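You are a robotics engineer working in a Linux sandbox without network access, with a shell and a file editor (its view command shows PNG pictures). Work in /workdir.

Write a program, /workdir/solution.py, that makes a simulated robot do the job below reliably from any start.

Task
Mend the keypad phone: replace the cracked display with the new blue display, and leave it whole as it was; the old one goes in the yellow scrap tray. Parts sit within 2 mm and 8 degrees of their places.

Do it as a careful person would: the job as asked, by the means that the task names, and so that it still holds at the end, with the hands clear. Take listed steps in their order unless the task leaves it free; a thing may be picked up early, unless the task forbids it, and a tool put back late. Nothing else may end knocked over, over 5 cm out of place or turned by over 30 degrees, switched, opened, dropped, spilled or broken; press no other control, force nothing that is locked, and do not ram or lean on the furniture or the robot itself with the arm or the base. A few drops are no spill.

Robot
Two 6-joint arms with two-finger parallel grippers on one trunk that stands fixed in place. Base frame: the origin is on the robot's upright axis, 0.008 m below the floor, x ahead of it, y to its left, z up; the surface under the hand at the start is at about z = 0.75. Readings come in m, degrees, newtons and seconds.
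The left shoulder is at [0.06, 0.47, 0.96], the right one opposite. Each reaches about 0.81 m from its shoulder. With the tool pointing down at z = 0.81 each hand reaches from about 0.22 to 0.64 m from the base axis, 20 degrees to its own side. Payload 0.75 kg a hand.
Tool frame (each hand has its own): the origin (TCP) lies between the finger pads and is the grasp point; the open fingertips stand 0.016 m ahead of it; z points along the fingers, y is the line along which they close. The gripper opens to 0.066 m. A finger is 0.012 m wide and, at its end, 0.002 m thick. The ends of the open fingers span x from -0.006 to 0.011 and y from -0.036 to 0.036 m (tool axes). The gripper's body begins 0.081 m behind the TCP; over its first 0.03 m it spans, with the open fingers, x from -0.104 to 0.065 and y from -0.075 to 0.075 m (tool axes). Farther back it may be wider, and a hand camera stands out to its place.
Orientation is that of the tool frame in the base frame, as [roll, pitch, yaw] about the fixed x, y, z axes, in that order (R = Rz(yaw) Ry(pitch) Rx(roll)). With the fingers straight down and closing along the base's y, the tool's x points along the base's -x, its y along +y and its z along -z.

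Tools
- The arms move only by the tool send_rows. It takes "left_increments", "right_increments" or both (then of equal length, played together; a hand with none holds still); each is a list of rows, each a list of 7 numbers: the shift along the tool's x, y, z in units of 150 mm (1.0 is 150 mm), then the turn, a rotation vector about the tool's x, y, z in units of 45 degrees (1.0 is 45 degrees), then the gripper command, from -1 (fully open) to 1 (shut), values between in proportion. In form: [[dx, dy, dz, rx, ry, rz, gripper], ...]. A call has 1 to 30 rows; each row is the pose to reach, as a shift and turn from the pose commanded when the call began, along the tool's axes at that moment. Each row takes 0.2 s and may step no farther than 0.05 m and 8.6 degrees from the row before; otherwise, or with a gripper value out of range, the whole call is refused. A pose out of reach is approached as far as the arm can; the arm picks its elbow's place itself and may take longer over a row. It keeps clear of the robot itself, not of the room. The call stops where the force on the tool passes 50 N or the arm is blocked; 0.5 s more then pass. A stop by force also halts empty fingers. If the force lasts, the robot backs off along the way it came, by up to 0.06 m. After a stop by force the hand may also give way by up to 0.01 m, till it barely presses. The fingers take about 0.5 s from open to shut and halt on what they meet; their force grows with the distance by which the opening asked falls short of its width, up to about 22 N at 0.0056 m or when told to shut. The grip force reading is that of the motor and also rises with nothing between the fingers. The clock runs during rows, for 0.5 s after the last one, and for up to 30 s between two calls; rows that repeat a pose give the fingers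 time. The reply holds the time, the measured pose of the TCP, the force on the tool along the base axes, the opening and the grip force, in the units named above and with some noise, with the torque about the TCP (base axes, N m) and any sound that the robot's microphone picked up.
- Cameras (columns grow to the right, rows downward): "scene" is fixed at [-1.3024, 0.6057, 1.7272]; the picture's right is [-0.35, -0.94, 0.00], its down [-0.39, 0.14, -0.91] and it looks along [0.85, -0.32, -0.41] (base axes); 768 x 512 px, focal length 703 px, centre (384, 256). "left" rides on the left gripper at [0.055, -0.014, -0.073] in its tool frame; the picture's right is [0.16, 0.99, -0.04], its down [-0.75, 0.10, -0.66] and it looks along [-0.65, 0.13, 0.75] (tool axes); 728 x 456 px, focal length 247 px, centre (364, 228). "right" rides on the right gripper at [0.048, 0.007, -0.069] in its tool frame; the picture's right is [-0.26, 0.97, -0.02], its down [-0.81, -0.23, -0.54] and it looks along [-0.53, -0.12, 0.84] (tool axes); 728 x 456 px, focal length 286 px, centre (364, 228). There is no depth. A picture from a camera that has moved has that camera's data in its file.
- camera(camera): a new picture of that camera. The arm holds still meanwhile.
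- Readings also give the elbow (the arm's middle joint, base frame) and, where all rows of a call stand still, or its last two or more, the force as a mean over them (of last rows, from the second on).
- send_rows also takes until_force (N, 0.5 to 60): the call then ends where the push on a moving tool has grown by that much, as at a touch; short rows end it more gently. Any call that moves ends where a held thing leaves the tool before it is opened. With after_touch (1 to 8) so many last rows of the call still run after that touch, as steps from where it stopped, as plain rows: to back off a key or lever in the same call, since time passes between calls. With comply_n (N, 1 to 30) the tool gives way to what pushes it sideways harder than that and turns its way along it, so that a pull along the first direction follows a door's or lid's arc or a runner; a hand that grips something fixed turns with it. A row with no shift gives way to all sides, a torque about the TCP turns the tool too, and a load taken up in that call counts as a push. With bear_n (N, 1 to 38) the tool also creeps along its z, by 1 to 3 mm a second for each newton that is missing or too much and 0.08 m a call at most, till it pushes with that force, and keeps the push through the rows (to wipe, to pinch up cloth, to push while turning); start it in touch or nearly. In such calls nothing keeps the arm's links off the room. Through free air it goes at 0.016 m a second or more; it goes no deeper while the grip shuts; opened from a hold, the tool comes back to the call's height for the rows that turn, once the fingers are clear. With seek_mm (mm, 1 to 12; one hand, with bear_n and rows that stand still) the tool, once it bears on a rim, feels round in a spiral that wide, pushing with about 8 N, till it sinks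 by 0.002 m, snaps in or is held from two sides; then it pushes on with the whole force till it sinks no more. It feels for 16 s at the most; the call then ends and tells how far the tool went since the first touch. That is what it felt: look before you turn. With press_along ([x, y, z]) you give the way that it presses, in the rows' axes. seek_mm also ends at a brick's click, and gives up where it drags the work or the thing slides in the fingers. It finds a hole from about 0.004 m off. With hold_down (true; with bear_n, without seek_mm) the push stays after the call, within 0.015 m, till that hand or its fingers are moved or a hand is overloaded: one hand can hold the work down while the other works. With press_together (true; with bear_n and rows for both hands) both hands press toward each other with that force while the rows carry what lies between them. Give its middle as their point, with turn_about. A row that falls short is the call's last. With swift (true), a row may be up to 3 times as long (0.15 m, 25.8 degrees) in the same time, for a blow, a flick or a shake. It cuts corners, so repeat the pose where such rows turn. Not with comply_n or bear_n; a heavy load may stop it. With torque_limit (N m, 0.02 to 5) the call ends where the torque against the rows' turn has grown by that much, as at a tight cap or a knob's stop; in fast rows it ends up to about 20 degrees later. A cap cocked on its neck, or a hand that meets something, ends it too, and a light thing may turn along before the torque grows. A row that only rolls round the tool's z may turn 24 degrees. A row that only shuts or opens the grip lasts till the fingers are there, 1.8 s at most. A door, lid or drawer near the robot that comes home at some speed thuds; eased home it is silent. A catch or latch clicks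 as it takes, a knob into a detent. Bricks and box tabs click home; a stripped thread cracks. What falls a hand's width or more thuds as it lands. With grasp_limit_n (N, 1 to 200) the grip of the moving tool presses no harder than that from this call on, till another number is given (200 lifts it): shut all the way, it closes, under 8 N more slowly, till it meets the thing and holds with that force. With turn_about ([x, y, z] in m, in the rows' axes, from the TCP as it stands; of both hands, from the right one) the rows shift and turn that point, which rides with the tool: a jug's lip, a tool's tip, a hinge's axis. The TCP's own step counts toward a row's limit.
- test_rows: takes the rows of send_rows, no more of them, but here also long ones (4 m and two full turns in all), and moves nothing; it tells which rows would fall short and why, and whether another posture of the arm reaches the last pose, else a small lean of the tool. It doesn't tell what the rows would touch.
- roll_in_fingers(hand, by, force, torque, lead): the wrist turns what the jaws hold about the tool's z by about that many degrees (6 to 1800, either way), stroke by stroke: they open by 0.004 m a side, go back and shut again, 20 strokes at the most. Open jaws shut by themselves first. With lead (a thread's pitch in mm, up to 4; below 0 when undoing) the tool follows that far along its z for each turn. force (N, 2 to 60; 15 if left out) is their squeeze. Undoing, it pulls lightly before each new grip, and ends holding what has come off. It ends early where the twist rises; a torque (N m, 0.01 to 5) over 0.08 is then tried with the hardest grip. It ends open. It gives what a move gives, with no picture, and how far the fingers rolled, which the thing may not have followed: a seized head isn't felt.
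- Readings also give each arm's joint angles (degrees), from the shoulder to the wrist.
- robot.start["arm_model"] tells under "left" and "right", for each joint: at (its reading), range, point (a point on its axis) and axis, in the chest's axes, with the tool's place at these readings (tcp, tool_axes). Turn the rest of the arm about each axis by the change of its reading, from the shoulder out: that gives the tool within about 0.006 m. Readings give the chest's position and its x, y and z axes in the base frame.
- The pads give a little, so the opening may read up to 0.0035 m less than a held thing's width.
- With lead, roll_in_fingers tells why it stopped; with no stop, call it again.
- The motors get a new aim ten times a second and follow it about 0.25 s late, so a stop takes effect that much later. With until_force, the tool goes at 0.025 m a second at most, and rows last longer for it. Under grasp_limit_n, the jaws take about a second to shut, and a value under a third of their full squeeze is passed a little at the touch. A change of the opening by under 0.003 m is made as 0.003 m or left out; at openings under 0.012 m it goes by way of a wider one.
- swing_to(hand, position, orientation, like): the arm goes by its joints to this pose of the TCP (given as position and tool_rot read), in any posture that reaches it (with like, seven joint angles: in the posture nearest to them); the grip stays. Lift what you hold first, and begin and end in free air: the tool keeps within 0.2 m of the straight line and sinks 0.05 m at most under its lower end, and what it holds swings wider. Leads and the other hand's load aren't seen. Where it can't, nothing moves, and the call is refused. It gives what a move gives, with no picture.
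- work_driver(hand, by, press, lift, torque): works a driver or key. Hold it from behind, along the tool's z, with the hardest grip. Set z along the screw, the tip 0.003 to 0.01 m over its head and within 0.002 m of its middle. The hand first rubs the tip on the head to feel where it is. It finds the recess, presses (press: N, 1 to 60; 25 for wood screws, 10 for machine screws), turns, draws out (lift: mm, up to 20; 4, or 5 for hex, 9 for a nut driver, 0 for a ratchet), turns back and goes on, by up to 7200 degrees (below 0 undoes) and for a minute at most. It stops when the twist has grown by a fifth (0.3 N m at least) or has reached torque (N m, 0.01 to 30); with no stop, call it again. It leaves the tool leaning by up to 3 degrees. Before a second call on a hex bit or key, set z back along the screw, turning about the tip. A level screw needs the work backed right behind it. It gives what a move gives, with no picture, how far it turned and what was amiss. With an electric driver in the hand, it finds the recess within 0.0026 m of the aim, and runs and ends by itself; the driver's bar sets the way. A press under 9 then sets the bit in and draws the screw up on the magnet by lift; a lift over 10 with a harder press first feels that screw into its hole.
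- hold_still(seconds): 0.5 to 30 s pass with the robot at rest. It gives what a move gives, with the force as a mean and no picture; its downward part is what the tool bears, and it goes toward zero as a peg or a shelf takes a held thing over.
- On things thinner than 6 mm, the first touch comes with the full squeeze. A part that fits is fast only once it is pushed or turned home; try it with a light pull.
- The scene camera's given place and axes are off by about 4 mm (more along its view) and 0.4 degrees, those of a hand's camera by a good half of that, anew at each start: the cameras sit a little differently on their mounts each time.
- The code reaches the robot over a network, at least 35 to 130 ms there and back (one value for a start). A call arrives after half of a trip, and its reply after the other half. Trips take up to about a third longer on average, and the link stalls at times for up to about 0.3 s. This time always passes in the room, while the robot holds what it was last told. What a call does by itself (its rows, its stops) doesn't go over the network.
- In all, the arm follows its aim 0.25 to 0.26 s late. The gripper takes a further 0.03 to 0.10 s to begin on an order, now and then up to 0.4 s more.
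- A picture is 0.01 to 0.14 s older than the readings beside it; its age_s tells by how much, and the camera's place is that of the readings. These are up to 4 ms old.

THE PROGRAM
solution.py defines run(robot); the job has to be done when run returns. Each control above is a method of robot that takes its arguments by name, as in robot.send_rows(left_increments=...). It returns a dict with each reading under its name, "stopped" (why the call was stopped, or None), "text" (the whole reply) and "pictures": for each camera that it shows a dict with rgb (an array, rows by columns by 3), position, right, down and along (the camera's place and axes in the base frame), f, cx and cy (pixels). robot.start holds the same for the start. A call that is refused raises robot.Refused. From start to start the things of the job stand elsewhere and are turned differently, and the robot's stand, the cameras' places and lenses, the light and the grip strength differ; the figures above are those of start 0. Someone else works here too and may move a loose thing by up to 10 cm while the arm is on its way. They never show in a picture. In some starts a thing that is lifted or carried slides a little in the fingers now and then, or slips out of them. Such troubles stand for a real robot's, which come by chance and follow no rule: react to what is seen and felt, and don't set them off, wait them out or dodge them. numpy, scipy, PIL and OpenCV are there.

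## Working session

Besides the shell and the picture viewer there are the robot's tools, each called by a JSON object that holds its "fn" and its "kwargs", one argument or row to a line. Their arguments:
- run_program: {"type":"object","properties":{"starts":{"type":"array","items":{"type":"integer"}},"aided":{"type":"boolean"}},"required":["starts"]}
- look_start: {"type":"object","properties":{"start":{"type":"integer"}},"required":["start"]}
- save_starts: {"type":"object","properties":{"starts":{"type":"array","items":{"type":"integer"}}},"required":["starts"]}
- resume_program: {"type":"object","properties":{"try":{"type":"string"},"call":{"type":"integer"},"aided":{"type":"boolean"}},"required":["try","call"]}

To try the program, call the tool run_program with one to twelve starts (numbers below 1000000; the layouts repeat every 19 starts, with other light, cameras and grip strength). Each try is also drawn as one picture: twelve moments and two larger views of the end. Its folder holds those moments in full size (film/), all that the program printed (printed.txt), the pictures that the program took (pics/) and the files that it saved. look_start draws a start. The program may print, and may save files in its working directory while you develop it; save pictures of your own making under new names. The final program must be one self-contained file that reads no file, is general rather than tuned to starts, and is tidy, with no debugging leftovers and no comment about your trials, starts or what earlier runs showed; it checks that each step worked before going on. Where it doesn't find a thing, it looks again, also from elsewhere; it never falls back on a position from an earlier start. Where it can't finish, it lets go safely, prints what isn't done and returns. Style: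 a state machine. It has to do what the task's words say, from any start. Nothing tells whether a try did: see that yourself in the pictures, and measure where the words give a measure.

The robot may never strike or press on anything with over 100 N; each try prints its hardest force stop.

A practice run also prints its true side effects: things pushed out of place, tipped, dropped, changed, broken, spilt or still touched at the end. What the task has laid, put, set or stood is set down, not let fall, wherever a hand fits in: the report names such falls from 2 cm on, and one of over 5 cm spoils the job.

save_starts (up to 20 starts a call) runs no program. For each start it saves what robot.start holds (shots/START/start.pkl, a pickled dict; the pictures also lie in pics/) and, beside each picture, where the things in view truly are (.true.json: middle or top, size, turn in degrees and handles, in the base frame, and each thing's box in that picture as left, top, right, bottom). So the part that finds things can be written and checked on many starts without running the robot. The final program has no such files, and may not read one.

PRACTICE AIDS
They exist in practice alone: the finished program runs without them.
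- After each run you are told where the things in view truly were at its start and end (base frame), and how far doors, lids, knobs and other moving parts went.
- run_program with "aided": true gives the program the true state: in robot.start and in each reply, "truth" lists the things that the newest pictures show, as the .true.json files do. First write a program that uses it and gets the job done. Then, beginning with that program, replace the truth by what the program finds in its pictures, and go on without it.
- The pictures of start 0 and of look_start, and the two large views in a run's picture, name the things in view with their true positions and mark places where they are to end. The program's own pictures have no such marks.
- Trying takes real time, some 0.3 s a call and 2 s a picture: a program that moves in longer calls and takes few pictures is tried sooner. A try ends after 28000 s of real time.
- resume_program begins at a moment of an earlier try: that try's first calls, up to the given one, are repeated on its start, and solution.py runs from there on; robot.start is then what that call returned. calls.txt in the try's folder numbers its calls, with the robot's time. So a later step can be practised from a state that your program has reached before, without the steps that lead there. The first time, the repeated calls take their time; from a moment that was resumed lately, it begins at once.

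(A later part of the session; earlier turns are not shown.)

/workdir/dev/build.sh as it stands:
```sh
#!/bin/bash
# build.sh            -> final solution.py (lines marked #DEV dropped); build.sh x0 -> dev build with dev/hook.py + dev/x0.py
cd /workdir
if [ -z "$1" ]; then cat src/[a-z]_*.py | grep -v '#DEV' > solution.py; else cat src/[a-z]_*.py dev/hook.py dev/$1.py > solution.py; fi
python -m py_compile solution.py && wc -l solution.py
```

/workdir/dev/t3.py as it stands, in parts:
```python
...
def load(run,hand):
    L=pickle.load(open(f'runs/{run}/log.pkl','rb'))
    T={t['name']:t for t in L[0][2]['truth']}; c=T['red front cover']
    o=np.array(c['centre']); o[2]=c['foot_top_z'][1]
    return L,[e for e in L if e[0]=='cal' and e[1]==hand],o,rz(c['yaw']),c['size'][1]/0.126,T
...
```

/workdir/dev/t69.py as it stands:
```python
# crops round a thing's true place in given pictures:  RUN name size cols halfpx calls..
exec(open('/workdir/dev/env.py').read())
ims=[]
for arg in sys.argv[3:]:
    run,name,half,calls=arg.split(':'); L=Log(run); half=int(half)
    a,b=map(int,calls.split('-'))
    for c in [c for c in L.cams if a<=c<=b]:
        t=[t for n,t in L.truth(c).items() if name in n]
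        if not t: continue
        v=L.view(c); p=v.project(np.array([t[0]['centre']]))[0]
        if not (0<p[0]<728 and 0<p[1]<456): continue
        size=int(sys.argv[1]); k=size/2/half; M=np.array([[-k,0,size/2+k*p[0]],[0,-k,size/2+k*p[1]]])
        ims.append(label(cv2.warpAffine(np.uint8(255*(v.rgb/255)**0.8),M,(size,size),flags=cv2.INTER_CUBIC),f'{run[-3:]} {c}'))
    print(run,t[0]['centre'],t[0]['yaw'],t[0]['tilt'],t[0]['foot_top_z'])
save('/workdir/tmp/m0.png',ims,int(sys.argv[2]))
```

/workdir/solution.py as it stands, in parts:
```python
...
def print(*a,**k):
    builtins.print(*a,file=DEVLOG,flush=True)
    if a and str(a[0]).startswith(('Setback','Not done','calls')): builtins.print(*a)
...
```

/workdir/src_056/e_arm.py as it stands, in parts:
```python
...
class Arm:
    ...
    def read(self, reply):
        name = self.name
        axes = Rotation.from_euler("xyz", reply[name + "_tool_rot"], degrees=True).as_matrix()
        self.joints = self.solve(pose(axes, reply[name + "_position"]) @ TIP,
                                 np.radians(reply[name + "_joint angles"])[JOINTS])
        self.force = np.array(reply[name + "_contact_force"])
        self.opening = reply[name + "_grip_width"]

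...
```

```bash
cd /workdir && sed -n 369,446p runs/063_start281/dev.txt | cut -c1-130
```

```text
#792 GRIP display clamp
    width 46.0 for 46.6 [0.4 -0.7 0.3 | -0.3 0.1 -0.0]
#794 LIFT display clamp
        . 796 creep 0.0 2.0 [0.6 -1.9 1.4 | -0.6 -0.0 0.1] [ 0.   0.  -2.6]
        . 798 creep 0.0 3.4 [1.1 -1.4 3.5 | -0.4 -0.2 0.0] [ 0.8  1.1 -2.2]
        . 800 creep 0.0 4.5 [0.8 -1.4 4.0 | -0.5 -0.2 0.0] [-0.3  0.6 -3.7]
        . 802 creep 0.0 4.8 [0.6 -0.7 5.4 | -0.3 -0.3 -0.1] [ 2.1  2.7 -2.9]
#802 INSERT display clamp
        . 808 settle 11.6 [-0.8 2.1 11.6 | 0.0 -0.1 -0.0] [0.  1.7 1.8]
        . 810 settle 11.6 [-1.5 0.1 9.2 | -0.8 0.4 -0.0] [-1.1 -1.4  1.3]
        . 812 settle 11.6 [0.4 0.6 12.5 | -0.1 -0.4 0.4] [0.4 0.8 1.4]
    #813 held [0.0 -0.8 0.3 | 0.3 -0.1 0.4] view 0.90 match 0.92
    #813 body [0.1 -0.1 0.9 | 0.3 -0.4 0.0] view 0.55 match 0.96
        . 815 settle 6.6 [0.4 1.6 8.2 | -0.3 -0.3 0.3] [-0.7  0.1  2.1]
        . 817 settle 6.6 [-1.4 -2.7 5.5 | -0.6 0.2 -0.1] [-3.2 -0.6  0.2]
        . 819 settle 6.6 [0.7 2.0 8.0 | 0.3 -0.6 0.0] [0.2 0.7 1.3]
        . 821 settle 6.6 [-0.1 -0.9 6.4 | -0.6 0.2 0.0] [-1.3 -0.7  1.2]
        . 823 settle 6.6 [-2.1 -2.5 5.1 | -0.7 0.3 0.0] [-2.8 -1.9  1.3]
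        . 825 settle 6.6 [0.3 -0.4 4.7 | -0.1 0.2 0.0] [-2.7 -2.9  0.9]
        . 827 creep 0.0 2.7 [1.6 0.6 4.2 | 0.1 -0.1 0.0] [-0.5 -0.7  2.8]
        . 829 creep 0.0 2.2 [2.3 0.7 4.3 | 0.3 -0.3 0.0] [0.6 0.2 3. ]
        . 831 creep 0.6 2.3 [2.3 0.7 4.2 | 0.3 -0.3 0.0] [1.8 0.3 3.8]
        . 833 creep 1.5 2.2 [2.5 0.7 4.0 | 0.3 -0.3 0.0] [0.4 0.  4.1]
        . 835 creep 2.9 2.0 [2.4 0.3 2.1 | 0.4 -0.4 0.0] [0.  0.4 6.5]
        . 837 creep 2.3 0.1 [1.8 -0.0 1.1 | 0.3 -0.2 0.0] [-0.2 -0.3  5.1]
        . 839 creep 1.8 -0.4 [2.0 0.1 0.9 | 0.4 -0.3 0.1] [-1.8 -1.2  3.9]
        . 841 creep 3.3 -0.6 [2.1 0.0 0.5 | 0.5 -0.4 0.1] [ 0.5 -1.1 10.6]
        . 843 creep 2.7 -0.8 [1.6 -0.2 0.7 | 0.4 -0.2 0.1] [-3.6 -2.5  5.2]
    peck [1.6 -0.2 0.7 | 0.4 -0.2 0.1] [-3.6 -2.5  5.2] []
        . 845 creep 0.0 -0.7 [2.1 0.1 0.6 | 0.5 -0.3 0.0] [0.2 0.8 7.3]
        . 847 creep 0.6 -0.7 [2.2 0.1 0.6 | 0.5 -0.3 0.0] [ 1.1 -0.4  7.8]
        . 849 creep 1.5 -0.7 [2.1 -0.0 0.6 | 0.4 -0.3 0.0] [-1.4 -1.   8.6]
        . 851 creep 2.9 -0.7 [2.3 0.0 0.1 | 0.5 -0.4 -0.1] [ 1.7  0.8 11.3]
        . 853 creep 2.3 -1.0 [2.3 0.0 0.1 | 0.5 -0.4 -0.1] [-2.  -2.4 11.5]
        . 855 creep 4.0 -1.0 [2.2 -0.1 0.2 | 0.4 -0.4 -0.1] [-1.5 -1.9  9.1]
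        . 857 creep 6.6 -0.9 [2.0 -0.1 0.2 | 0.4 -0.3 -0.1] [-0.4 -0.9 10. ]
        . 859 creep 9.7 -0.9 [2.1 -0.1 0.1 | 0.5 -0.3 -0.1] [-1.  -0.5 12.2]
        . 861 creep 12.8 -1.0 [1.8 -0.2 -1.5 | 0.4 -0.2 -0.1] [ 0.5  0.2 12.4]
    push [1.8 -0.2 -1.5 | 0.4 -0.2 -0.1] [ 0.5  0.2 12.4] []
#867 CHECK display clamp
    #870 body [-0.0 0.1 1.0 | 0.4 -0.2 -0.1] view 0.57 match 0.94
    #870 check [0.3 -0.1 1.1 | 0.1 -0.4 -0.8] view 1.00 match 0.93
      truth keypad phone body [0.461, -0.13, 0.767] -95.0 0 [0.762, 0.772]
      truth steel display clamp [0.488, -0.133, 0.776] -96.0 0 [0.773, 0.779]
#870 PRESS display clamp
        . 874 settle 4.0 [1.0 2.5 6.8 | 0.0 -0.4 0.2] [0.4 0.6 1.3]
        . 876 settle 4.0 [0.6 0.0 5.8 | 0.3 -0.1 0.2] [ 0.4 -0.1  1.3]
        . 878 creep 0.0 3.8 [0.3 -0.2 3.4 | 0.2 0.0 -0.2] [0.6 0.3 0.6]
        . 880 creep 0.0 1.4 [0.2 -0.4 1.5 | 0.1 0.1 -0.2] [-0.4 -0.8  1.5]
        . 882 creep 0.0 -0.5 [0.8 0.0 0.5 | 0.2 -0.1 -0.2] [1.  0.8 5. ]
        . 884 creep 0.0 -1.5 [1.0 0.2 0.5 | 0.3 -0.1 -0.2] [-0.8 -1.1  5.1]
        . 886 creep 0.6 -1.5 [1.2 0.4 0.4 | 0.3 -0.2 -0.2] [0.6 0.1 9.2]
        . 888 creep 1.5 -1.6 [1.2 0.4 0.4 | 0.3 -0.2 -0.2] [0.5 0.2 8.9]
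        . 890 creep 2.9 -1.6 [1.2 0.4 0.4 | 0.3 -0.2 -0.2] [-3.1 -1.3  9.3]
        . 892 creep 4.9 -1.6 [1.2 0.4 0.2 | 0.4 -0.3 -0.1] [ 0.6 -0.3 14.8]
        . 894 creep 7.9 -1.8 [1.1 0.3 0.3 | 0.5 -0.3 -0.1] [-1.3 -0.3 13.9]
        . 896 creep 11.0 -1.7 [1.1 0.2 0.2 | 0.4 -0.2 -0.1] [-1.3 -1.  15.3]
        . 898 creep 14.1 -1.8 [1.0 0.1 0.1 | 0.5 -0.4 -0.1] [ 3.5  3.  19.2]
        . 900 creep 17.2 -1.9 [0.8 -0.1 0.1 | 0.5 -0.4 -0.1] [-0.5 -0.8 20.6]
        . 902 creep 20.3 -1.9 [0.7 -0.1 -0.0 | 0.5 -0.4 -0.1] [ 2.4  1.5 23. ]
      #904 heard snap stopped None [[2.4, 1.5, 23.0]]
        . 904 creep 23.4 -2.0 [0.9 -0.2 -0.8 | 0.6 -0.4 -0.0] [-0.3 -1.  25.3]
        . 906 creep 18.7 -2.4 [0.8 -0.2 -0.8 | 0.6 -0.3 -0.0] [-1.  -0.8 21.3]
        . 908 creep 21.8 -2.4 [1.0 -0.2 -0.9 | 0.6 -0.4 -0.0] [ 2.5  3.9 26.4]
        . 910 creep 24.9 -2.5 [0.9 -0.2 -0.9 | 0.6 -0.3 -0.0] [ 2.2  1.1 27.8]
        . 912 creep 28.0 -2.5 [1.0 -0.2 -1.0 | 0.6 -0.3 -0.0] [ 2.8  2.6 33.9]
        . 914 creep 31.1 -2.5 [0.9 -0.2 -1.0 | 0.6 -0.3 -0.0] [ 1.2  1.6 35.3]
        . 916 creep 34.2 -2.5 [1.1 -0.1 -1.0 | 0.7 -0.3 -0.1] [ 4.   2.4 34.9]
        . 918 creep 37.3 -2.5 [1.0 -0.2 -1.0 | 0.7 -0.3 -0.1] [ 2.6  2.3 36.7]
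        . 920 creep 40.4 -2.5 [1.0 -0.2 -1.0 | 0.7 -0.3 -0.1] [ 3.2  2.5 39.1]
    press [1.0 -0.2 -1.0 | 0.7 -0.3 -0.1] [ 3.2  2.5 39.1] 0.0398 ['snap']
#924 NEXT display clamp
#924 CHECK receiver
    #927 check [-1.7 -1.0 -0.0 | 0.0 0.0 -1.9] view 1.00 match 0.39
      truth keypad phone body [0.461, -0.13, 0.767] -95.0 0 [0.762, 0.772]
      truth gold mesh receiver [0.52, -0.157, 0.775] 162.0 180 [0.772, 0.778]
Setback: the receiver is not in its seat
#927 LOOK_DOWN receiver
```

```bash
cd /workdir && cat dev/resume.py; sed -n '811,816p;858,872p' runs/063_start281/calls.txt | cut -c1-110; cat > dev/replay.py <<'E'
# replay.py RUN a b hand : solution.py that repeats calls a+1..b with a look (truth) after each; resume at call a
import pickle, sys
run,a,b,h=sys.argv[1],int(sys.argv[2]),int(sys.argv[3]),sys.argv[4]
C=pickle.load(open(f'/workdir/runs/{run}/log.pkl','rb'))['calls']
calls=[(i,C[i][1]) for i in range(a+1,b+1) if C[i][0]=='send_rows']
open('/workdir/solution.py','w').write(f'''CALLS={calls!r}
def run(robot):
    out=open('dev.txt','w')
    for i,kw in [({a},None)]+CALLS:
        rep=robot.send_rows(**kw) if kw else robot.start
        T=robot.camera(camera={h!r})['truth']
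        print(i,rep.get('{h}_position'),rep.get('{h}_grip_width'),rep.get('{h}_contact_force'),rep.get('heard'),[(t['centre'],t['yaw'],t['tilt']) for t in T if 'clamp' in t['name'] or 'receiver' in t['name']],file=out,flush=True)
''')
E
python dev/replay.py 063_start281 861 869 right; wc -c solution.py
```

```text
# resume.py RUN CALL [xN] : dev build that restores the Job at that call; dev/xN.py may define exp(J,state)
import sys,pickle,zlib,base64,os
d=pickle.load(open(f'/workdir/runs/{sys.argv[1]}/log.pkl','rb')); c=int(sys.argv[2])
blob=base64.b64encode(zlib.compress(pickle.dumps((d['calls'][0][2],c,d['snaps'][c])))).decode()
body=open(f'/workdir/dev/{sys.argv[3]}.py').read() if len(sys.argv)>3 else 'def exp(J,s): J.run()\n'
open('/workdir/dev/xr.py','w').write(body+f'BLOB={blob!r}\ndef main(robot): exp(*restore(BLOB))\n'); os.system('/workdir/dev/build.sh xr')
811 622.1 s test_rows
812 625.0 s send_rows
813 625.0 s camera
814 625.2 s test_rows
815 628.0 s send_rows
816 628.0 s test_rows
858 655.6 s test_rows
859 656.3 s send_rows
860 656.4 s test_rows
861 657.2 s send_rows
862 657.2 s test_rows
863 658.8 s send_rows
864 658.9 s test_rows
865 660.4 s send_rows
866 660.5 s test_rows
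867 661.9 s send_rows
868 662.0 s test_rows
869 663.6 s send_rows
870 663.6 s camera
871 663.7 s test_rows
872 665.3 s send_rows
3156 solution.py
```

```bash
cd /workdir && python dev/replay.py 063_start281 859 869 right; wc -c solution.py
```

```text
3329 solution.py
```

{"fn": "resume_program", "kwargs": {
  "try": "063_start281",
  "call": 859,
  "aided": true
}}

```text
start 281: the program ran to its end; ended at 663 s after 11 calls; force stops 0; side effects: the hand isn't clear of kp clamp; picture: runs/064_start281/film.png
truly, at the start (base frame, m): new blue display middle [0.492, 0.034, 0.768], turned -89.0 degrees; white keypad middle [0.428, -0.127, 0.775], turned -95.0 degrees; keypad phone body middle [0.461, -0.13, 0.767], turned -95.0 degrees; steel display clamp middle [0.488, -0.133, 0.775], turned -95.0 degrees; red front cover middle [0.461, -0.13, 0.776], turned -95.0 degrees; cracked display middle [0.485, -0.132, 0.773], turned -95.0 degrees; scrap top [0.489, -0.248, 0.756], turned 179.0 degrees; yellow scrap tray middle [0.489, -0.248, 0.763], turned 179.0 degrees; spare part board middle [0.496, 0.032, 0.759], turned -69.0 degrees; brass thumb nut middle [0.443, 0.284, 0.768], turned -93.0 degrees; yellow screen adapter middle [0.526, 0.28, 0.77], turned -93.0 degrees
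truly, at the end (base frame, m): new blue display middle [0.485, -0.132, 0.773], turned -95.0 degrees; gold mesh receiver middle [0.521, -0.155, 0.777], turned 148.0 degrees; white keypad middle [0.325, -0.144, 0.757], turned -91.0 degrees; keypad phone body middle [0.461, -0.13, 0.767], turned -95.0 degrees; steel display clamp middle [0.488, -0.133, 0.776], turned -96.0 degrees; red front cover middle [0.339, -0.235, 0.756], turned -90.0 degrees; cracked display middle [0.49, -0.247, 0.759], turned -162.0 degrees; scrap top [0.489, -0.248, 0.756], turned 179.0 degrees; yellow scrap tray middle [0.489, -0.248, 0.763], turned 179.0 degrees; spare part board middle [0.496, 0.032, 0.759], turned -69.0 degrees; leaflet middle [0.801, -0.116, 0.892], turned -114.0 degrees; brass thumb nut middle [0.443, 0.284, 0.768], turned -93.0 degrees; yellow screen adapter middle [0.526, 0.28, 0.77], turned -93.0 degrees; fixture parts board middle [0.528, 0.321, 0.759], turned -93.0 degrees; board test fixture middle [0.516, 0.52, 0.781], turned -105.0 degrees; green radio board middle [0.617, 0.356, 0.768], turned -93.0 degrees
```

```bash
cd /workdir && cat runs/064_start281/dev.txt; ls runs/064_start281/pics | tr '\n' ' '; python - <<'E'
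import pickle, numpy as np
C=pickle.load(open('/workdir/runs/063_start281/log.pkl','rb'))['calls']
for i in (861,863,865,867):
    r=np.array(C[i][1]['right_increments']); print(i); print(np.round(r*[150,150,150,45,45,45,1],2)); print(C[i][2]['right_grip_width'],C[i][2]['right_finger_force'])
E
```

```text
859 [0.491, -0.1309, 0.7892] 0.046 [0.2, -0.7, 12.3] None [([0.52, -0.152, 0.778], 141.0, 157), ([0.488, -0.132, 0.776], -96.0, 0)]
861 [0.4907, -0.1308, 0.7879] 0.046 [-0.5, 0.4, 13.0] None [([0.519, -0.152, 0.778], 141.0, 157), ([0.488, -0.132, 0.776], -96.0, 0)]
863 [0.4911, -0.1307, 0.788] 0.046 [-0.7, 0.1, 7.4] None [([0.52, -0.152, 0.778], 140.0, 157), ([0.488, -0.132, 0.776], -96.0, 0)]
865 [0.4921, -0.1306, 0.788] 0.0541 [2.7, 2.4, 3.5] None [([0.521, -0.155, 0.777], 148.0, 158), ([0.488, -0.133, 0.776], -96.0, 0)]
867 [0.4889, -0.1312, 0.7993] 0.0541 [1.5, 0.4, -2.3] None [([0.521, -0.155, 0.777], 148.0, 158), ([0.488, -0.133, 0.776], -96.0, 0)]
869 [0.4886, -0.1307, 0.8013] 0.066 [0.4, -0.9, -1.7] None [([0.521, -0.155, 0.777], 148.0, 158), ([0.488, -0.133, 0.776], -96.0, 0)]
908_right.json 908_right.png 910_right.json 910_right.png 912_right.json 912_right.png 914_right.json 914_right.png 916_right.json 916_right.png 918_right.json 918_right.png 861
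[[ 1.58 -1.3   4.04  0.33  0.39 -0.    1.  ]]
0.046 32.6
863
[[-1.840e+00  1.250e+00 -4.090e+00 -3.900e-01 -4.300e-01  2.000e-02
   1.000e+00]
 [-3.660e+00  2.470e+00 -8.210e+00 -7.800e-01 -8.700e-01  4.000e-02
   1.000e+00]
 [-5.450e+00  3.670e+00 -1.235e+01 -1.170e+00 -1.300e+00  5.000e-02
   1.000e+00]
 [-7.230e+00  4.840e+00 -1.652e+01 -1.560e+00 -1.740e+00  7.000e-02
   1.000e+00]
 [-8.980e+00  6.000e+00 -2.071e+01 -1.950e+00 -2.170e+00  9.000e-02
   1.000e+00]]
0.046 33.3
865
[[ 0.    0.    0.    0.    0.   -0.   -0.64]
 [ 0.    0.    0.    0.    0.   -0.   -0.64]
 [ 0.    0.    0.    0.    0.   -0.   -0.64]
 [ 0.    0.    0.    0.    0.   -0.   -0.64]]
0.0541 0.1
867
[[ -1.22   3.76 -15.48  -0.19  -1.03  -0.09  -0.64]
 [ -1.16   3.73 -19.48  -0.04  -1.11  -0.12  -0.64]
 [ -1.09   3.67 -23.48   0.11  -1.18  -0.13  -0.64]
 [ -0.99   3.59 -27.49   0.26  -1.26  -0.15  -0.64]]
0.0541 0.0
```

```bash
cd /workdir && python dev/replay.py 063_start281 821 859 right; wc -c solution.py
```

```text
6650 solution.py
```

{"fn": "resume_program", "kwargs": {
  "try": "063_start281",
  "call": 821,
  "aided": true
}}

```text
start 281: the program ran to its end; ended at 657 s after 39 calls; force stops 0; side effects: kp clamp is still touched; picture: runs/065_start281/film.png
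truly, at the start (base frame, m): new blue display middle [0.492, 0.034, 0.768], turned -89.0 degrees; white keypad middle [0.428, -0.127, 0.775], turned -95.0 degrees; keypad phone body middle [0.461, -0.13, 0.767], turned -95.0 degrees; steel display clamp middle [0.488, -0.133, 0.775], turned -95.0 degrees; red front cover middle [0.461, -0.13, 0.776], turned -95.0 degrees; cracked display middle [0.485, -0.132, 0.773], turned -95.0 degrees; scrap top [0.489, -0.248, 0.756], turned 179.0 degrees; yellow scrap tray middle [0.489, -0.248, 0.763], turned 179.0 degrees; spare part board middle [0.496, 0.032, 0.759], turned -69.0 degrees; brass thumb nut middle [0.443, 0.284, 0.768], turned -93.0 degrees; yellow screen adapter middle [0.526, 0.28, 0.77], turned -93.0 degrees
truly, at the end (base frame, m): new blue display middle [0.485, -0.133, 0.773], turned -95.0 degrees; gold mesh receiver middle [0.519, -0.134, 0.779], turned -95.0 degrees; white keypad middle [0.325, -0.144, 0.757], turned -91.0 degrees; keypad phone body middle [0.461, -0.13, 0.767], turned -95.0 degrees; steel display clamp middle [0.489, -0.131, 0.778], turned -95.0 degrees; red front cover middle [0.339, -0.235, 0.756], turned -90.0 degrees; cracked display middle [0.49, -0.247, 0.759], turned -162.0 degrees; scrap top [0.489, -0.248, 0.756], turned 179.0 degrees; yellow scrap tray middle [0.489, -0.248, 0.763], turned 179.0 degrees; spare part board middle [0.496, 0.032, 0.759], turned -69.0 degrees; leaflet middle [0.801, -0.116, 0.892], turned -114.0 degrees; brass thumb nut middle [0.443, 0.284, 0.768], turned -93.0 degrees; yellow screen adapter middle [0.526, 0.28, 0.77], turned -93.0 degrees; fixture parts board middle [0.528, 0.321, 0.759], turned -93.0 degrees; board test fixture middle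 [0.516, 0.52, 0.781], turned -105.0 degrees; green radio board middle [0.617, 0.356, 0.768], turned -93.0 degrees
```

```bash
cd /workdir && cat runs/065_start281/dev.txt | cut -c1-150; python -W ignore dev/t69.py 400 3 063_start281:receiver:70:813-813 063_start281:receiver:70:870-870 063_start281:receiver:70:927-927
```

```text
821 [0.4888, -0.1312, 0.7958] 0.046 [-0.3, -0.5, 1.5] None [([0.517, -0.136, 0.782], -95.0, 1), ([0.488, -0.133, 0.781], -95.0, 1)]
823 [0.4874, -0.1322, 0.794] 0.046 [-3.6, -1.8, 0.5] None [([0.515, -0.137, 0.78], -95.0, 1), ([0.486, -0.134, 0.779], -95.0, 1)]
825 [0.4906, -0.1294, 0.7952] 0.046 [0.5, 0.9, 0.8] None [([0.519, -0.133, 0.781], -95.0, 0), ([0.49, -0.131, 0.78], -95.0, 0)]
827 [0.4914, -0.1289, 0.7937] 0.046 [1.3, -0.1, 3.0] None [([0.519, -0.133, 0.78], -95.0, 0), ([0.49, -0.13, 0.779], -95.0, 0)]
829 [0.4916, -0.1289, 0.7932] 0.046 [3.2, 3.2, 9.0] None [([0.519, -0.133, 0.78], -95.0, 0), ([0.49, -0.13, 0.779], -95.0, 0)]
831 [0.4916, -0.1289, 0.7932] 0.046 [3.9, 3.7, 9.4] None [([0.519, -0.133, 0.78], -95.0, 0), ([0.49, -0.13, 0.779], -95.0, 0)]
833 [0.4916, -0.1289, 0.7932] 0.046 [0.5, -0.3, 8.0] None [([0.519, -0.133, 0.78], -95.0, 0), ([0.49, -0.13, 0.779], -95.0, 0)]
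835 [0.4909, -0.1294, 0.7932] 0.046 [2.0, 1.5, 9.0] None [([0.519, -0.134, 0.78], -95.0, 0), ([0.49, -0.131, 0.779], -95.0, 0)]
837 [0.491, -0.1294, 0.7932] 0.046 [-0.2, 0.2, 9.6] None [([0.519, -0.134, 0.78], -95.0, 0), ([0.49, -0.131, 0.779], -95.0, 0)]
839 [0.491, -0.1293, 0.7932] 0.046 [0.3, 0.7, 9.5] None [([0.519, -0.134, 0.78], -95.0, 0), ([0.49, -0.131, 0.779], -95.0, 0)]
841 [0.4915, -0.1286, 0.7923] 0.046 [3.5, 2.7, 11.7] None [([0.519, -0.133, 0.779], -95.0, 2), ([0.49, -0.13, 0.779], -95.0, 2)]
843 [0.4915, -0.1286, 0.7923] 0.046 [0.6, 2.0, 11.8] None [([0.519, -0.133, 0.779], -95.0, 2), ([0.49, -0.13, 0.779], -95.0, 2)]
845 [0.4911, -0.129, 0.7924] 0.046 [-3.1, -2.3, 5.1] None [([0.519, -0.133, 0.779], -95.0, 2), ([0.49, -0.131, 0.779], -95.0, 2)]
847 [0.491, -0.129, 0.7924] 0.046 [-1.9, -0.7, 6.0] None [([0.519, -0.133, 0.779], -95.0, 2), ([0.49, -0.131, 0.779], -95.0, 2)]
849 [0.4913, -0.1287, 0.7923] 0.046 [2.1, 2.2, 8.4] None [([0.519, -0.133, 0.779], -95.0, 2), ([0.49, -0.13, 0.779], -95.0, 2)]
851 [0.4915, -0.1285, 0.7922] 0.046 [3.0, 2.2, 12.1] None [([0.52, -0.133, 0.779], -95.0, 2), ([0.49, -0.13, 0.778], -95.0, 2)]
853 [0.4915, -0.1285, 0.7922] 0.046 [1.5, 2.4, 11.9] None [([0.52, -0.133, 0.779], -95.0, 2), ([0.49, -0.13, 0.778], -95.0, 2)]
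855 [0.4915, -0.1285, 0.7922] 0.046 [-3.1, -1.2, 9.8] None [([0.52, -0.133, 0.779], -95.0, 2), ([0.49, -0.13, 0.779], -95.0, 2)]
857 [0.4915, -0.1285, 0.792] 0.046 [-0.9, -1.0, 12.5] None [([0.519, -0.133, 0.779], -95.0, 2), ([0.49, -0.13, 0.778], -95.0, 2)]
859 [0.4911, -0.1288, 0.7905] 0.046 [0.7, 0.7, 13.0] None [([0.519, -0.134, 0.779], -95.0, 3), ([0.49, -0.131, 0.778], -95.0, 3)]
063_start281 [0.517, -0.135, 0.789] -94.0 0 [0.786, 0.791]
063_start281 [0.52, -0.157, 0.775] 162.0 180 [0.772, 0.778]
063_start281 [0.52, -0.157, 0.775] 162.0 180 [0.772, 0.778]
```

View /workdir/tmp/m0.png

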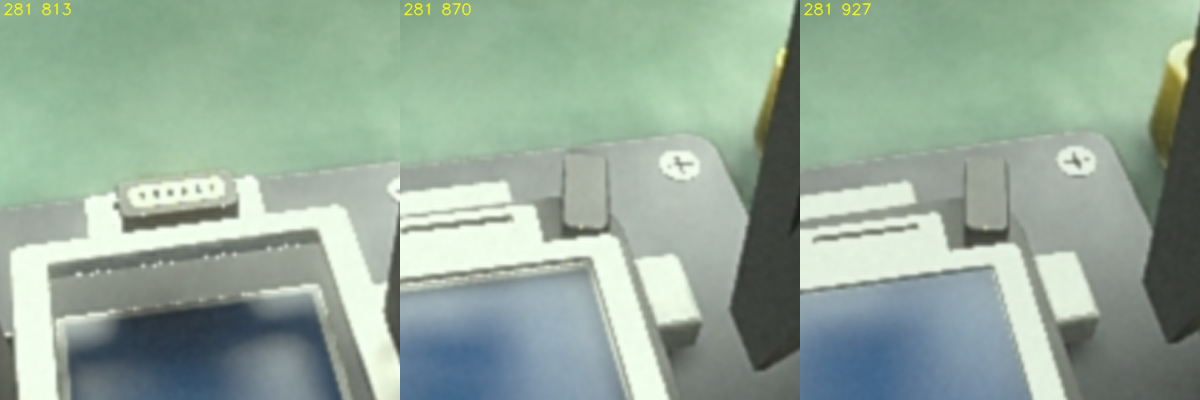

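```bash
cd /workdir && python dev/replay.py 063_start281 835 835 right; cat > dev/t74.py <<'E'
# pecks of one part over all logs: heights and offsets along each creep
import glob,re,sys,numpy as np
name=sys.argv[1]; out=[]
for f in sorted(glob.glob('/workdir/runs/0[3-9][0-9]_start*/dev.txt')+glob.glob('/workdir/runs/1[0-9][0-9]_start*/dev.txt')):
    r=f.split('/')[-2]
    if int(r[:3])<int(sys.argv[2]): continue
    on=False
    for l in open(f):
        if l.startswith('#'):
            on=f'INSERT {name}' in l
            if on: out.append((r,[])); cur=[]; st=None; ns=0
        elif on:
            m=re.match(r'\s+\. (\d+) (settle|creep)( \S+)? \S+ \[(.*) \|.*\] \[(.*)\]',l)
            if m:
                v=[float(x) for x in m[4].split()]+[float(m[5].split()[2])]
                if m[2]=='settle': cur=[]; st=v; ns+=1
                else: cur.append(v)
            if l.startswith('    peck'): out[-1][1].append((st,np.array(cur),ns)); cur=[]; ns=0
if __name__=='__main__':
    for r,P in out:
        s=[]
        for st,c,ns in P:
            if not len(c): s.append('-'); continue
            z=c[:,2]; stall=[i for i in range(1,len(z)) if z[i]>2.8 and z[i-1]-z[i]<0.25 and c[i,3]>2.5]
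            k=np.argmax(z<4.6); off=f'{c[k,0]:.1f},{c[k,1]:.1f}'
            s.append(('stuck' if z[-1]>2.3 else 'SLID%d'%len(stall) if stall else 'in')+f'({off})')
        if s: print(r.replace('_start',':'),*s)
E
python dev/t74.py "display clamp" 37 | cut -c1-150 | paste -sd'|' | fold -w 4000
```

```text
037:101 stuck(0.9,0.6) SLID1(-0.5,0.3)|037:106 in(0.6,0.2)|037:111 stuck(1.3,-1.2) in(-0.7,1.1)|037:112 SLID1(-0.2,0.7)|037:114 stuck(1.1,0.5) stuck(0.8,-1.0) stuck(0.2,1.3)|037:115 in(-0.8,0.3)|037:117 stuck(0.1,1.2) in(0.2,-0.2)|039:113 in(0.0,-0.2)|039:116 stuck(0.2,0.2) stuck(-0.1,-0.1) stuck(-0.1,0.4) stuck(0.2,-0.1) stuck(0.0,0.2) stuck(0.0,0.3) stuck(0.4,0.6) stuck(1.2,0.6) stuck(-0.1,-0.2)|039:116 stuck(0.7,1.5) stuck(-0.2,1.3) stuck(-0.2,0.7) stuck(0.7,1.9) stuck(0.4,1.2) in(0.9,0.5)|039:118 stuck(-0.0,-0.7) stuck(0.5,0.1) stuck(-0.2,-0.3)|039:119 in(-0.3,-0.6)|039:120 stuck(0.4,1.0) in(-0.5,-0.1)|039:120 in(-0.4,0.3)|039:121 in(0.1,0.5)|039:122 SLID1(-0.1,0.0)|039:123 in(0.3,-0.3)|040:124 in(-0.3,0.1)|040:125 stuck(1.7,-0.5) in(-0.1,0.2)|040:126 SLID1(-0.5,0.6)|040:127 in(-0.7,-0.5)|040:128 in(-0.5,-0.7)|040:129 in(0.0,-0.8)|040:130 in(1.2,-0.4)|040:131 stuck(-0.1,-0.5) stuck(0.2,-0.2) stuck(0.2,-0.4) stuck(0.0,0.1) stuck(0.6,0.2) SLID2(0.3,-0.0)|040:132 in(0.3,0.5)|040:133 stuck(0.4,1.2) in(-0.4,-0.9)|042:135 in(-0.3,-0.3)|042:140 stuck(-1.6,-1.1) in(0.0,0.1)|042:141 in(0.5,0.7)|044:137 in(0.1,-0.5)|044:139 in(-0.2,0.6)|044:141 in(-0.2,0.2)|044:142 in(-0.5,0.9)|047:1000 in(-0.3,-0.1)|047:1002 in(0.0,0.0)|053:155 in(0.1,-0.0)|053:156 in(-0.4,-0.4)|053:157 in(-0.9,-0.2)|053:158 in(-0.7,0.8)|053:159 in(-0.5,0.1)|053:160 stuck(0.2,0.6) in(-0.4,-0.6)|053:161 in(-0.8,0.5)|053:162 stuck(0.8,-0.4) stuck(0.7,-0.5) SLID4(-0.7,-0.6)|053:163 stuck(0.8,0.7) in(-0.2,-0.6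)|053:164 in(0.3,0.3)|053:165 stuck(0.5,0.4) stuck(1.3,0.3) SLID1(0.3,-0.1)|053:166 in(-0.3,0.2)|055:167 in(-0.4,-0.2)|055:168 in(-0.4,0.4)|055:169 in(0.6,-0.0)|055:170 in(0.3,0.2)|055:171 in(0.5,-0.2)|055:172 in(0.0,0.4)|055:172 in(-0.7,0.5)|055:173 stuck(0.5,1.7) in(-0.5,-0.0)|055:174 SLID2(-0.0,-0.6)|055:175 in(0.4,-0.2)|055:176 in(-0.4,-0.4)|055:177 in(0.3,-0.1)|055:177 in(-0.2,0.8)|055:178 SLID1(-1.2,-0.3)|057:179 stuck(-0.1,-0.2) stuck(0.5,0.3) SLID1(0.1,-0.1)|057:180 in(-0.3,1.1)|057:181 in(0.0,0.1)|057:182 in(0.3,-0.2)|057:183 in(-0.8,0.5)|057:184 in(-1.2,0.1)|057:186 stuck(-0.7,0.5) in(-0.3,-0.4)|057:188 stuck(-1.3,0.8) in(0.0,0.7)|063:187 in(1.0,-0.8)|063:210 in(-0.5,-0.1)|063:22 stuck(0.5,0.3) stuck(-0.2,1.6) stuck(0.2,-0.4) stuck(0.3,-0.4) stuck(0.9,0.4) in(0.4,-0.0)|063:227 stuck(1.0,0.2) stuck(0.1,-0.5) stuck(0.4,0.6) stuck(0.7,0.3) in(-0.8,-0.6)|063:229 SLID1(-0.1,0.5)|063:234 in(-0.0,0.2)|063:241 stuck(0.4,0.0) stuck(-0.3,-1.4) in(-0.8,-0.9)|063:251 in(0.3,-0.4)|063:281 SLID3(1.6,0.6)|063:298 in(-0.5,-0.5)|063:298 stuck(0.3,-0.1) stuck(-0.0,-0.3) stuck(0.9,0.8) stuck(0.0,1.6) stuck(0.3,1.3) SLID3(-0.3,-0.2)
```

{"fn": "resume_program", "kwargs": {
  "try": "063_start281",
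  "call": 835,
  "aided": true
}}

```text
start 281: the program ran to its end; ended at 646 s after 1 calls; force stops 0; side effects: kp clamp is still touched; picture: runs/066_start281/film.png
truly, at the start (base frame, m): new blue display middle [0.492, 0.034, 0.768], turned -89.0 degrees; white keypad middle [0.428, -0.127, 0.775], turned -95.0 degrees; keypad phone body middle [0.461, -0.13, 0.767], turned -95.0 degrees; steel display clamp middle [0.488, -0.133, 0.775], turned -95.0 degrees; red front cover middle [0.461, -0.13, 0.776], turned -95.0 degrees; cracked display middle [0.485, -0.132, 0.773], turned -95.0 degrees; scrap top [0.489, -0.248, 0.756], turned 179.0 degrees; yellow scrap tray middle [0.489, -0.248, 0.763], turned 179.0 degrees; spare part board middle [0.496, 0.032, 0.759], turned -69.0 degrees; brass thumb nut middle [0.443, 0.284, 0.768], turned -93.0 degrees; yellow screen adapter middle [0.526, 0.28, 0.77], turned -93.0 degrees
truly, at the end (base frame, m): new blue display middle [0.485, -0.132, 0.773], turned -95.0 degrees; gold mesh receiver middle [0.519, -0.135, 0.776], turned -95.0 degrees; white keypad middle [0.325, -0.144, 0.757], turned -91.0 degrees; keypad phone body middle [0.461, -0.13, 0.767], turned -95.0 degrees; steel display clamp middle [0.49, -0.132, 0.777], turned -95.0 degrees; red front cover middle [0.339, -0.235, 0.756], turned -90.0 degrees; cracked display middle [0.49, -0.247, 0.759], turned -162.0 degrees; scrap top [0.489, -0.248, 0.756], turned 179.0 degrees; yellow scrap tray middle [0.489, -0.248, 0.763], turned 179.0 degrees; spare part board middle [0.496, 0.032, 0.759], turned -69.0 degrees; leaflet middle [0.801, -0.116, 0.892], turned -114.0 degrees; brass thumb nut middle [0.447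, 0.364, 0.768], turned -93.0 degrees; brass thumb nut middle [0.443, 0.284, 0.768], turned -93.0 degrees; red power adapter middle [0.53, 0.36, 0.77], turned -93.0 degrees; yellow screen adapter middle [0.526, 0.28, 0.77], turned -93.0 degrees; fixture parts board middle [0.528, 0.321, 0.759], turned -93.0 degrees
```

```bash
cd /workdir && cat runs/066_start281/dev.txt; python dev/replay.py 063_start281 835 859 right
```

```text
835 [0.4911, -0.1305, 0.7914] 0.046 [1.2, 0.5, 7.3] None [([0.519, -0.135, 0.776], -95.0, 4), ([0.49, -0.132, 0.777], -95.0, 4)]
```

{"fn": "resume_program", "kwargs": {
  "try": "063_start281",
  "call": 835,
  "aided": true
}}

```text
start 281: the program ran to its end; ended at 657 s after 25 calls; force stops 0; side effects: kp clamp is still touched; picture: runs/067_start281/film.png
truly, at the start (base frame, m): new blue display middle [0.492, 0.034, 0.768], turned -89.0 degrees; white keypad middle [0.428, -0.127, 0.775], turned -95.0 degrees; keypad phone body middle [0.461, -0.13, 0.767], turned -95.0 degrees; steel display clamp middle [0.488, -0.133, 0.775], turned -95.0 degrees; red front cover middle [0.461, -0.13, 0.776], turned -95.0 degrees; cracked display middle [0.485, -0.132, 0.773], turned -95.0 degrees; scrap top [0.489, -0.248, 0.756], turned 179.0 degrees; yellow scrap tray middle [0.489, -0.248, 0.763], turned 179.0 degrees; spare part board middle [0.496, 0.032, 0.759], turned -69.0 degrees; brass thumb nut middle [0.443, 0.284, 0.768], turned -93.0 degrees; yellow screen adapter middle [0.526, 0.28, 0.77], turned -93.0 degrees
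truly, at the end (base frame, m): new blue display middle [0.485, -0.132, 0.773], turned -95.0 degrees; gold mesh receiver middle [0.519, -0.152, 0.778], turned 141.0 degrees; white keypad middle [0.325, -0.144, 0.757], turned -91.0 degrees; keypad phone body middle [0.461, -0.13, 0.767], turned -95.0 degrees; steel display clamp middle [0.488, -0.132, 0.776], turned -96.0 degrees; red front cover middle [0.339, -0.235, 0.756], turned -90.0 degrees; cracked display middle [0.49, -0.247, 0.759], turned -162.0 degrees; scrap top [0.489, -0.248, 0.756], turned 179.0 degrees; yellow scrap tray middle [0.489, -0.248, 0.763], turned 179.0 degrees; spare part board middle [0.496, 0.032, 0.759], turned -69.0 degrees; leaflet middle [0.801, -0.116, 0.892], turned -114.0 degrees; brass thumb nut middle [0.447, 0.364, 0.768], turned -93.0 degrees; brass thumb nut middle [0.443, 0.284, 0.768], turned -93.0 degrees; red power adapter middle [0.53, 0.36, 0.77], turned -93.0 degrees; yellow screen adapter middle [0.526, 0.28, 0.77], turned -93.0 degrees; fixture parts board middle [0.528, 0.321, 0.759], turned -93.0 degrees
```

```bash
cd /workdir && cat runs/067_start281/dev.txt | cut -c1-150; python - <<'E'
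import glob,cv2,numpy as np
fs=sorted(glob.glob('/workdir/runs/067_start281/pics/*.png'))
ims=[cv2.resize(cv2.imread(f)[::-1,::-1][40:330,230:500],None,fx=1.2,fy=1.2,interpolation=cv2.INTER_CUBIC) for f in fs[:8]]
cv2.imwrite('/workdir/tmp/m0.png',np.vstack([np.hstack(ims[:4]),np.hstack(ims[4:8])]))
E
```

```text
835 [0.4911, -0.1305, 0.7914] 0.046 [1.2, 0.5, 7.3] None [([0.519, -0.135, 0.776], -95.0, 4), ([0.49, -0.132, 0.777], -95.0, 4)]
837 [0.4908, -0.1307, 0.7903] 0.046 [-0.2, 0.9, 4.2] None [([0.519, -0.151, 0.778], 143.0, 158), ([0.488, -0.132, 0.776], -96.0, 2)]
839 [0.491, -0.1307, 0.7901] 0.046 [-1.9, -1.9, 5.0] None [([0.52, -0.151, 0.778], 143.0, 157), ([0.488, -0.132, 0.776], -96.0, 1)]
841 [0.491, -0.1309, 0.7895] 0.046 [-0.2, -0.6, 10.8] None [([0.52, -0.151, 0.778], 144.0, 156), ([0.488, -0.132, 0.776], -96.0, 0)]
843 [0.4906, -0.1311, 0.7897] 0.046 [-2.8, -2.4, 5.3] None [([0.519, -0.151, 0.778], 143.0, 156), ([0.488, -0.132, 0.776], -96.0, 0)]
845 [0.491, -0.1308, 0.7896] 0.046 [0.7, 0.4, 9.3] None [([0.52, -0.151, 0.778], 143.0, 156), ([0.488, -0.132, 0.776], -96.0, 0)]
847 [0.4911, -0.1308, 0.7895] 0.046 [0.9, 0.7, 10.0] None [([0.52, -0.151, 0.778], 143.0, 156), ([0.488, -0.132, 0.776], -96.0, 0)]
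849 [0.4911, -0.1309, 0.7895] 0.046 [0.0, -0.3, 8.9] None [([0.52, -0.151, 0.778], 143.0, 156), ([0.488, -0.132, 0.776], -96.0, 0)]
851 [0.491, -0.131, 0.7893] 0.046 [-1.5, -1.4, 6.3] None [([0.52, -0.152, 0.778], 142.0, 156), ([0.488, -0.132, 0.776], -96.0, 0)]
853 [0.4906, -0.1312, 0.7893] 0.046 [-3.2, -3.3, 4.6] None [([0.519, -0.152, 0.778], 142.0, 156), ([0.488, -0.133, 0.776], -96.0, 0)]
855 [0.4905, -0.1312, 0.7893] 0.046 [-1.9, -1.5, 6.3] None [([0.519, -0.152, 0.778], 141.0, 157), ([0.487, -0.133, 0.776], -96.0, 0)]
857 [0.4908, -0.131, 0.7892] 0.046 [-1.6, -1.2, 9.8] None [([0.519, -0.152, 0.778], 141.0, 157), ([0.488, -0.132, 0.776], -96.0, 0)]
859 [0.4908, -0.131, 0.7891] 0.046 [-0.7, -0.8, 11.7] None [([0.519, -0.152, 0.778], 141.0, 157), ([0.488, -0.132, 0.776], -96.0, 0)]
```

View /workdir/tmp/m0.png

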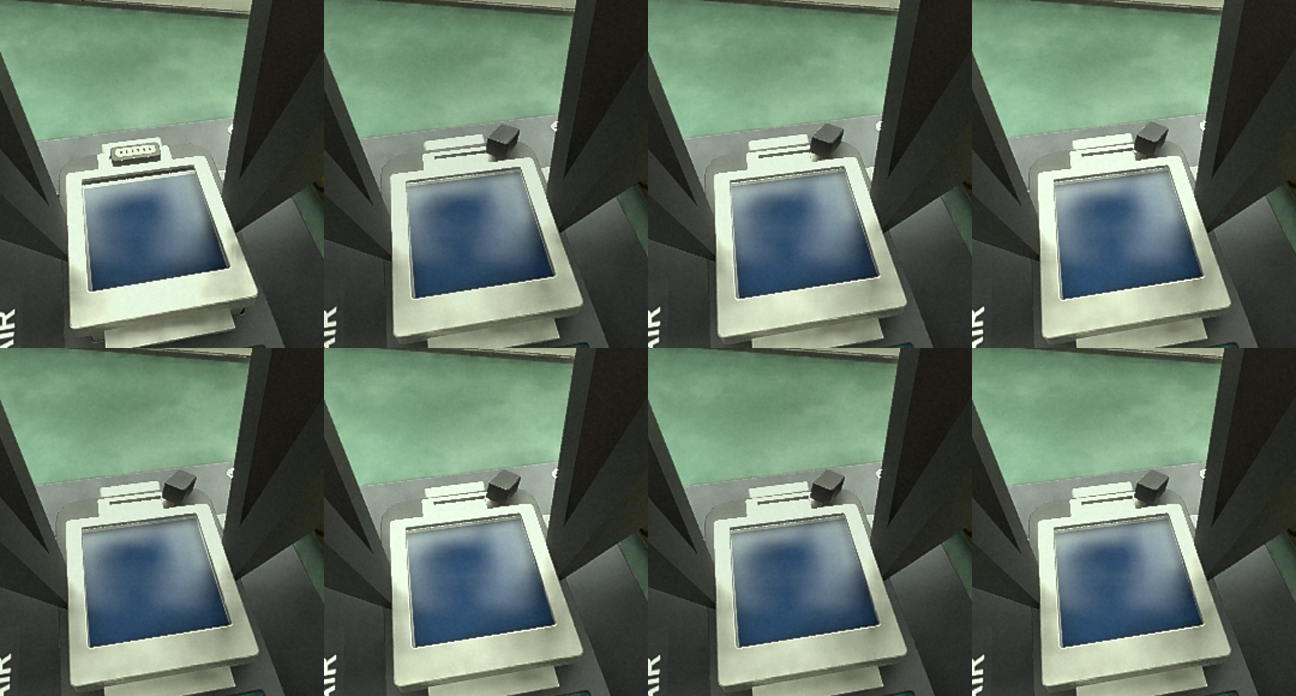

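```bash
cd /workdir; cat > dev/t75.py <<'E'
import sys
exec(open('/workdir/dev/t74.py').read().split("if __name__")[0])
rows=[]
for r,P in out:
    for k,(st,c,ns) in enumerate(P):
        if not len(c): continue
        z=c[:,2]; hi=z>float(sys.argv[3]); off=np.hypot(c[:,0],c[:,1])
        rows.append((r,k,z[-1]<2.3,off[hi].max() if hi.any() else 0,c[hi,3].max() if hi.any() else 0,z.min(),c,ns,st))
ok=[x for x in rows if x[2]]; bad=[x for x in rows if not x[2]]
print(len(ok),'in; max off above rim',np.round(sorted(x[3] for x in ok)[::-1][:24],1))
print('   max force above rim',np.round(sorted(x[4] for x in ok)[::-1][:24],1))
print(len(bad),'stuck; max off',np.round(sorted(x[3] for x in bad),1))
print('   lowest z',np.round(sorted(x[5] for x in bad),1))
print('settles',np.bincount([x[7] for x in rows]))
for x in ok:
    if x[4]>5: print(x[0][-8:],x[1],' '.join('%.1f,%.1f,%.1f/%.0f'%tuple(v) for v in x[6][:9]))
E
python dev/t75.py "display clamp" 40 2.8
```

```text
64 in; max off above rim [2.6 2.1 2.  1.5 1.4 1.4 1.3 1.2 1.2 1.2 1.2 1.1 1.1 1.1 1.1 1.1 1.  1.
 1.  0.9 0.9 0.9 0.9 0.9]
   max force above rim [12.4 10.   9.3  5.5  4.5  4.5  4.4  4.3  4.2  4.1  4.1  3.7  3.6  3.6
  3.1  3.   3.   3.   2.7  2.6  2.4  2.3  2.3  2.1]
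35 stuck; max off [0.  0.4 0.4 0.7 0.8 0.8 0.9 0.9 1.  1.  1.1 1.1 1.1 1.1 1.2 1.4 1.5 1.5
 1.5 1.6 1.6 1.7 1.8 1.9 1.9 2.  2.1 2.2 2.3 2.4 2.4 2.4 2.5 2.9 2.9]
   lowest z [2.5 2.6 2.7 3.  3.3 3.3 3.5 3.5 3.6 3.6 3.7 3.7 3.7 3.7 3.7 3.8 3.8 3.8
 3.8 3.8 3.8 3.8 3.9 3.9 4.  4.1 4.1 4.2 4.2 4.3 4.3 4.5 4.7 4.7 5.9]
settles [ 0  8 10 10 15 15 14 11 13  3]
start131 5 0.6,0.2,5.9/1 0.3,-0.0,3.7/1 0.6,-0.3,3.7/4 0.7,-0.3,3.8/6 0.8,-0.5,3.0/5 -0.2,0.5,2.2/2 -0.5,0.5,1.2/4 -0.1,0.1,0.9/4 -0.0,0.1,0.9/4
start158 0 -0.7,0.8,3.7/2 0.1,0.1,3.2/9 0.0,0.6,1.1/2 0.8,-0.1,0.6/13 0.8,-0.1,0.6/13
start162 2 -0.7,-0.6,4.2/4 -0.7,-0.6,4.2/5 -0.1,-1.2,4.0/5 0.2,-1.5,4.0/11 0.6,-1.9,4.0/12 0.1,0.1,0.9/10 0.4,-0.2,0.9/10 0.4,-0.4,0.8/12 0.5,-0.6,0.7/17
start298 5 -0.3,-0.2,4.5/2 0.7,0.5,4.3/2 1.0,0.8,4.2/4 1.2,1.5,3.9/10 1.3,1.6,3.9/10 1.1,1.4,4.1/7 0.2,-0.0,1.1/12 0.3,-0.0,1.2/10 0.4,-0.0,1.1/15
```

```bash
cd /workdir && for p in "front cover" keypad "new display"; do python dev/t75.py "$p" 40 2.8 | head -1; done; for f in runs/0[2-6]*/dev.txt; do awk -v r=$(basename $(dirname $f)) '/^#/{s=$2" "$3" "$4} /^Setback.*held thing left|^Setback.*slipped out/{print s}' $f; done | sort | uniq -c | sort -rn; sed -n 446,700p runs/063_start281/dev.txt | grep -v "creep\|settle\|examine \[\|blot" | cut -c1-110 | awk '/close/{printf "%s@%s ",$2,$5; next} {print}' | head -90
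```

```text
56 in; max off above rim [2.  1.9 1.8 1.3 1.2 1.1 1.1 1.1 0.9 0.9 0.8 0.8 0.7 0.7 0.6 0.5 0.5 0.4
96 in; max off above rim [2.5 2.1 1.8 1.6 1.5 1.2 1.  0.9 0.9 0.8 0.8 0.8 0.8 0.7 0.7 0.6 0.6 0.5
112 in; max off above rim [1.8 1.5 1.5 1.4 1.4 1.3 1.3 1.3 1.3 1.2 1.1 1.  0.9 0.9 0.9 0.8 0.7 0.7
     10 INSERT new display
      7 INSERT front cover
      5 INSERT display clamp
      4 SCRAP cracked display
      3 PARK cracked display
      2 PULL display clamp
      1 RECOVER front cover
      1 LIFT front cover
      1 INSERT keypad 
#927 LOOK_DOWN receiver
#927 EXAMINE receiver
0.58@15.4 0.47@8.0 0.28@20.6 0.34@15.4 -0.06@6.0     mesh [-0.06 -0.01] [ 0.03 -0.05] [538.1 -135.8 774.4 | 0.0 0.0 -4.0]
      truth gold mesh receiver [0.52, -0.157, 0.775] 162.0 180 [0.772, 0.778]
#966 PLAN receiver
    right cost 13.5 yaw 0 lean 8 State.PARK
#966 REACH receiver
    #971 take [-0.2 -0.4 -0.0 | 0.0 -0.0 -0.5] view 1.00 match 0.40
    #976 take [0.1 -0.4 0.0 | -0.0 0.0 0.5] view 1.00 match 0.40
Setback: the fingers don't get down beside the receiver
#986 RECOVER receiver
#988 EXAMINE receiver
0.50@10.8 0.50@5.9 -0.05@1.2 0.49@3.8 0.31@16.8 Setback: the receiver is not to be seen
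#1029 LOOK_DOWN receiver
#1029 EXAMINE receiver
0.51@22.5 0.51@5.3 0.37@-1.2 -0.18@6.4 -0.20@22.8 Setback: the receiver is not to be seen
#1068 LOOK_DOWN receiver
#1068 EXAMINE receiver
0.50@11.8 0.33@5.0 -0.17@24.0 0.31@17.0 0.05@4.9 Setback: the receiver is not to be seen
#1107 LOOK_DOWN receiver
#1107 EXAMINE receiver
0.54@14.1 0.16@-6.4 0.07@21.0 0.27@2.6 0.13@0.3     mesh [-0.08 -0.01] [ 0.04 -0.04] [539.0 -135.0 773.0 | 0.0 0.0 -4.5]
      truth gold mesh receiver [0.519, -0.158, 0.775] 156.0 180 [0.772, 0.778]
#1146 PLAN receiver
    right cost 19.5 yaw 0 lean 8 State.PARK
#1146 REACH receiver
    #1151 take [0.0 -1.1 0.0 | -0.0 -0.0 0.7] view 1.00 match 0.40
    #1156 take [0.2 -0.5 0.0 | 0.0 0.0 -0.7] view 1.00 match 0.40
Setback: the fingers don't get down beside the receiver
#1166 RECOVER receiver
#1168 EXAMINE receiver
0.54@16.3 0.49@5.6 0.38@-2.7 -0.07@-0.0 0.15@3.7     mesh [-0.07  0.01] [ 0.03 -0.04] [537.9 -135.7 775.2 | 0.0 0.0 -4.3]
      truth gold mesh receiver [0.519, -0.158, 0.775] 155.0 180 [0.772, 0.778]
#1219 PLAN receiver
    right cost 19.5 yaw 0 lean 8 State.PARK
#1219 REACH receiver
    #1224 take [-0.2 0.8 -0.0 | 0.0 -0.0 -0.7] view 1.00 match 0.40
    #1231 take [-0.2 -1.5 0.0 | -0.0 0.0 0.7] view 1.00 match 0.40
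#1253 GRIP receiver
    width 0.0 for 17.2 [1.0 -2.6 1.1 | 0.3 0.1 0.1]
Setback: the fingers didn't get hold of the receiver
#1257 RECOVER receiver
#1259 EXAMINE receiver
0.42@7.1 0.50@5.7 0.17@7.7 0.07@25.5 0.06@-4.8     mesh [0.18 0.47] [0.08 0.36] [488.8 -219.6 764.7 | 0.0 0.0 -71.8]
      truth gold mesh receiver [0.518, -0.16, 0.775] 148.0 180 [0.772, 0.778]
#1300 PLAN receiver
    right cost 5.1 yaw 0 lean 32 State.TURN
#1300 REACH receiver
    #1305 take [1.3 0.2 0.0 | 0.0 -0.0 -0.1] view 1.00 match 0.50
    #1310 take [0.1 -0.1 0.0 | 0.0 -0.0 0.3] view 1.00 match 0.50
Setback: the fingers don't get down beside the receiver
#1326 RECOVER receiver
#1328 EXAMINE receiver
0.41@7.8 0.17@-5.9 0.41@4.4 0.43@20.0 0.00@6.5 Setback: the receiver is not to be seen
#1369 GIVE_UP receiver
Not done: receiver in the phone; keypad in the phone; front cover in the phone
#1369 FINISH receiver
calls 1374 pictures 165 real s 1118
```

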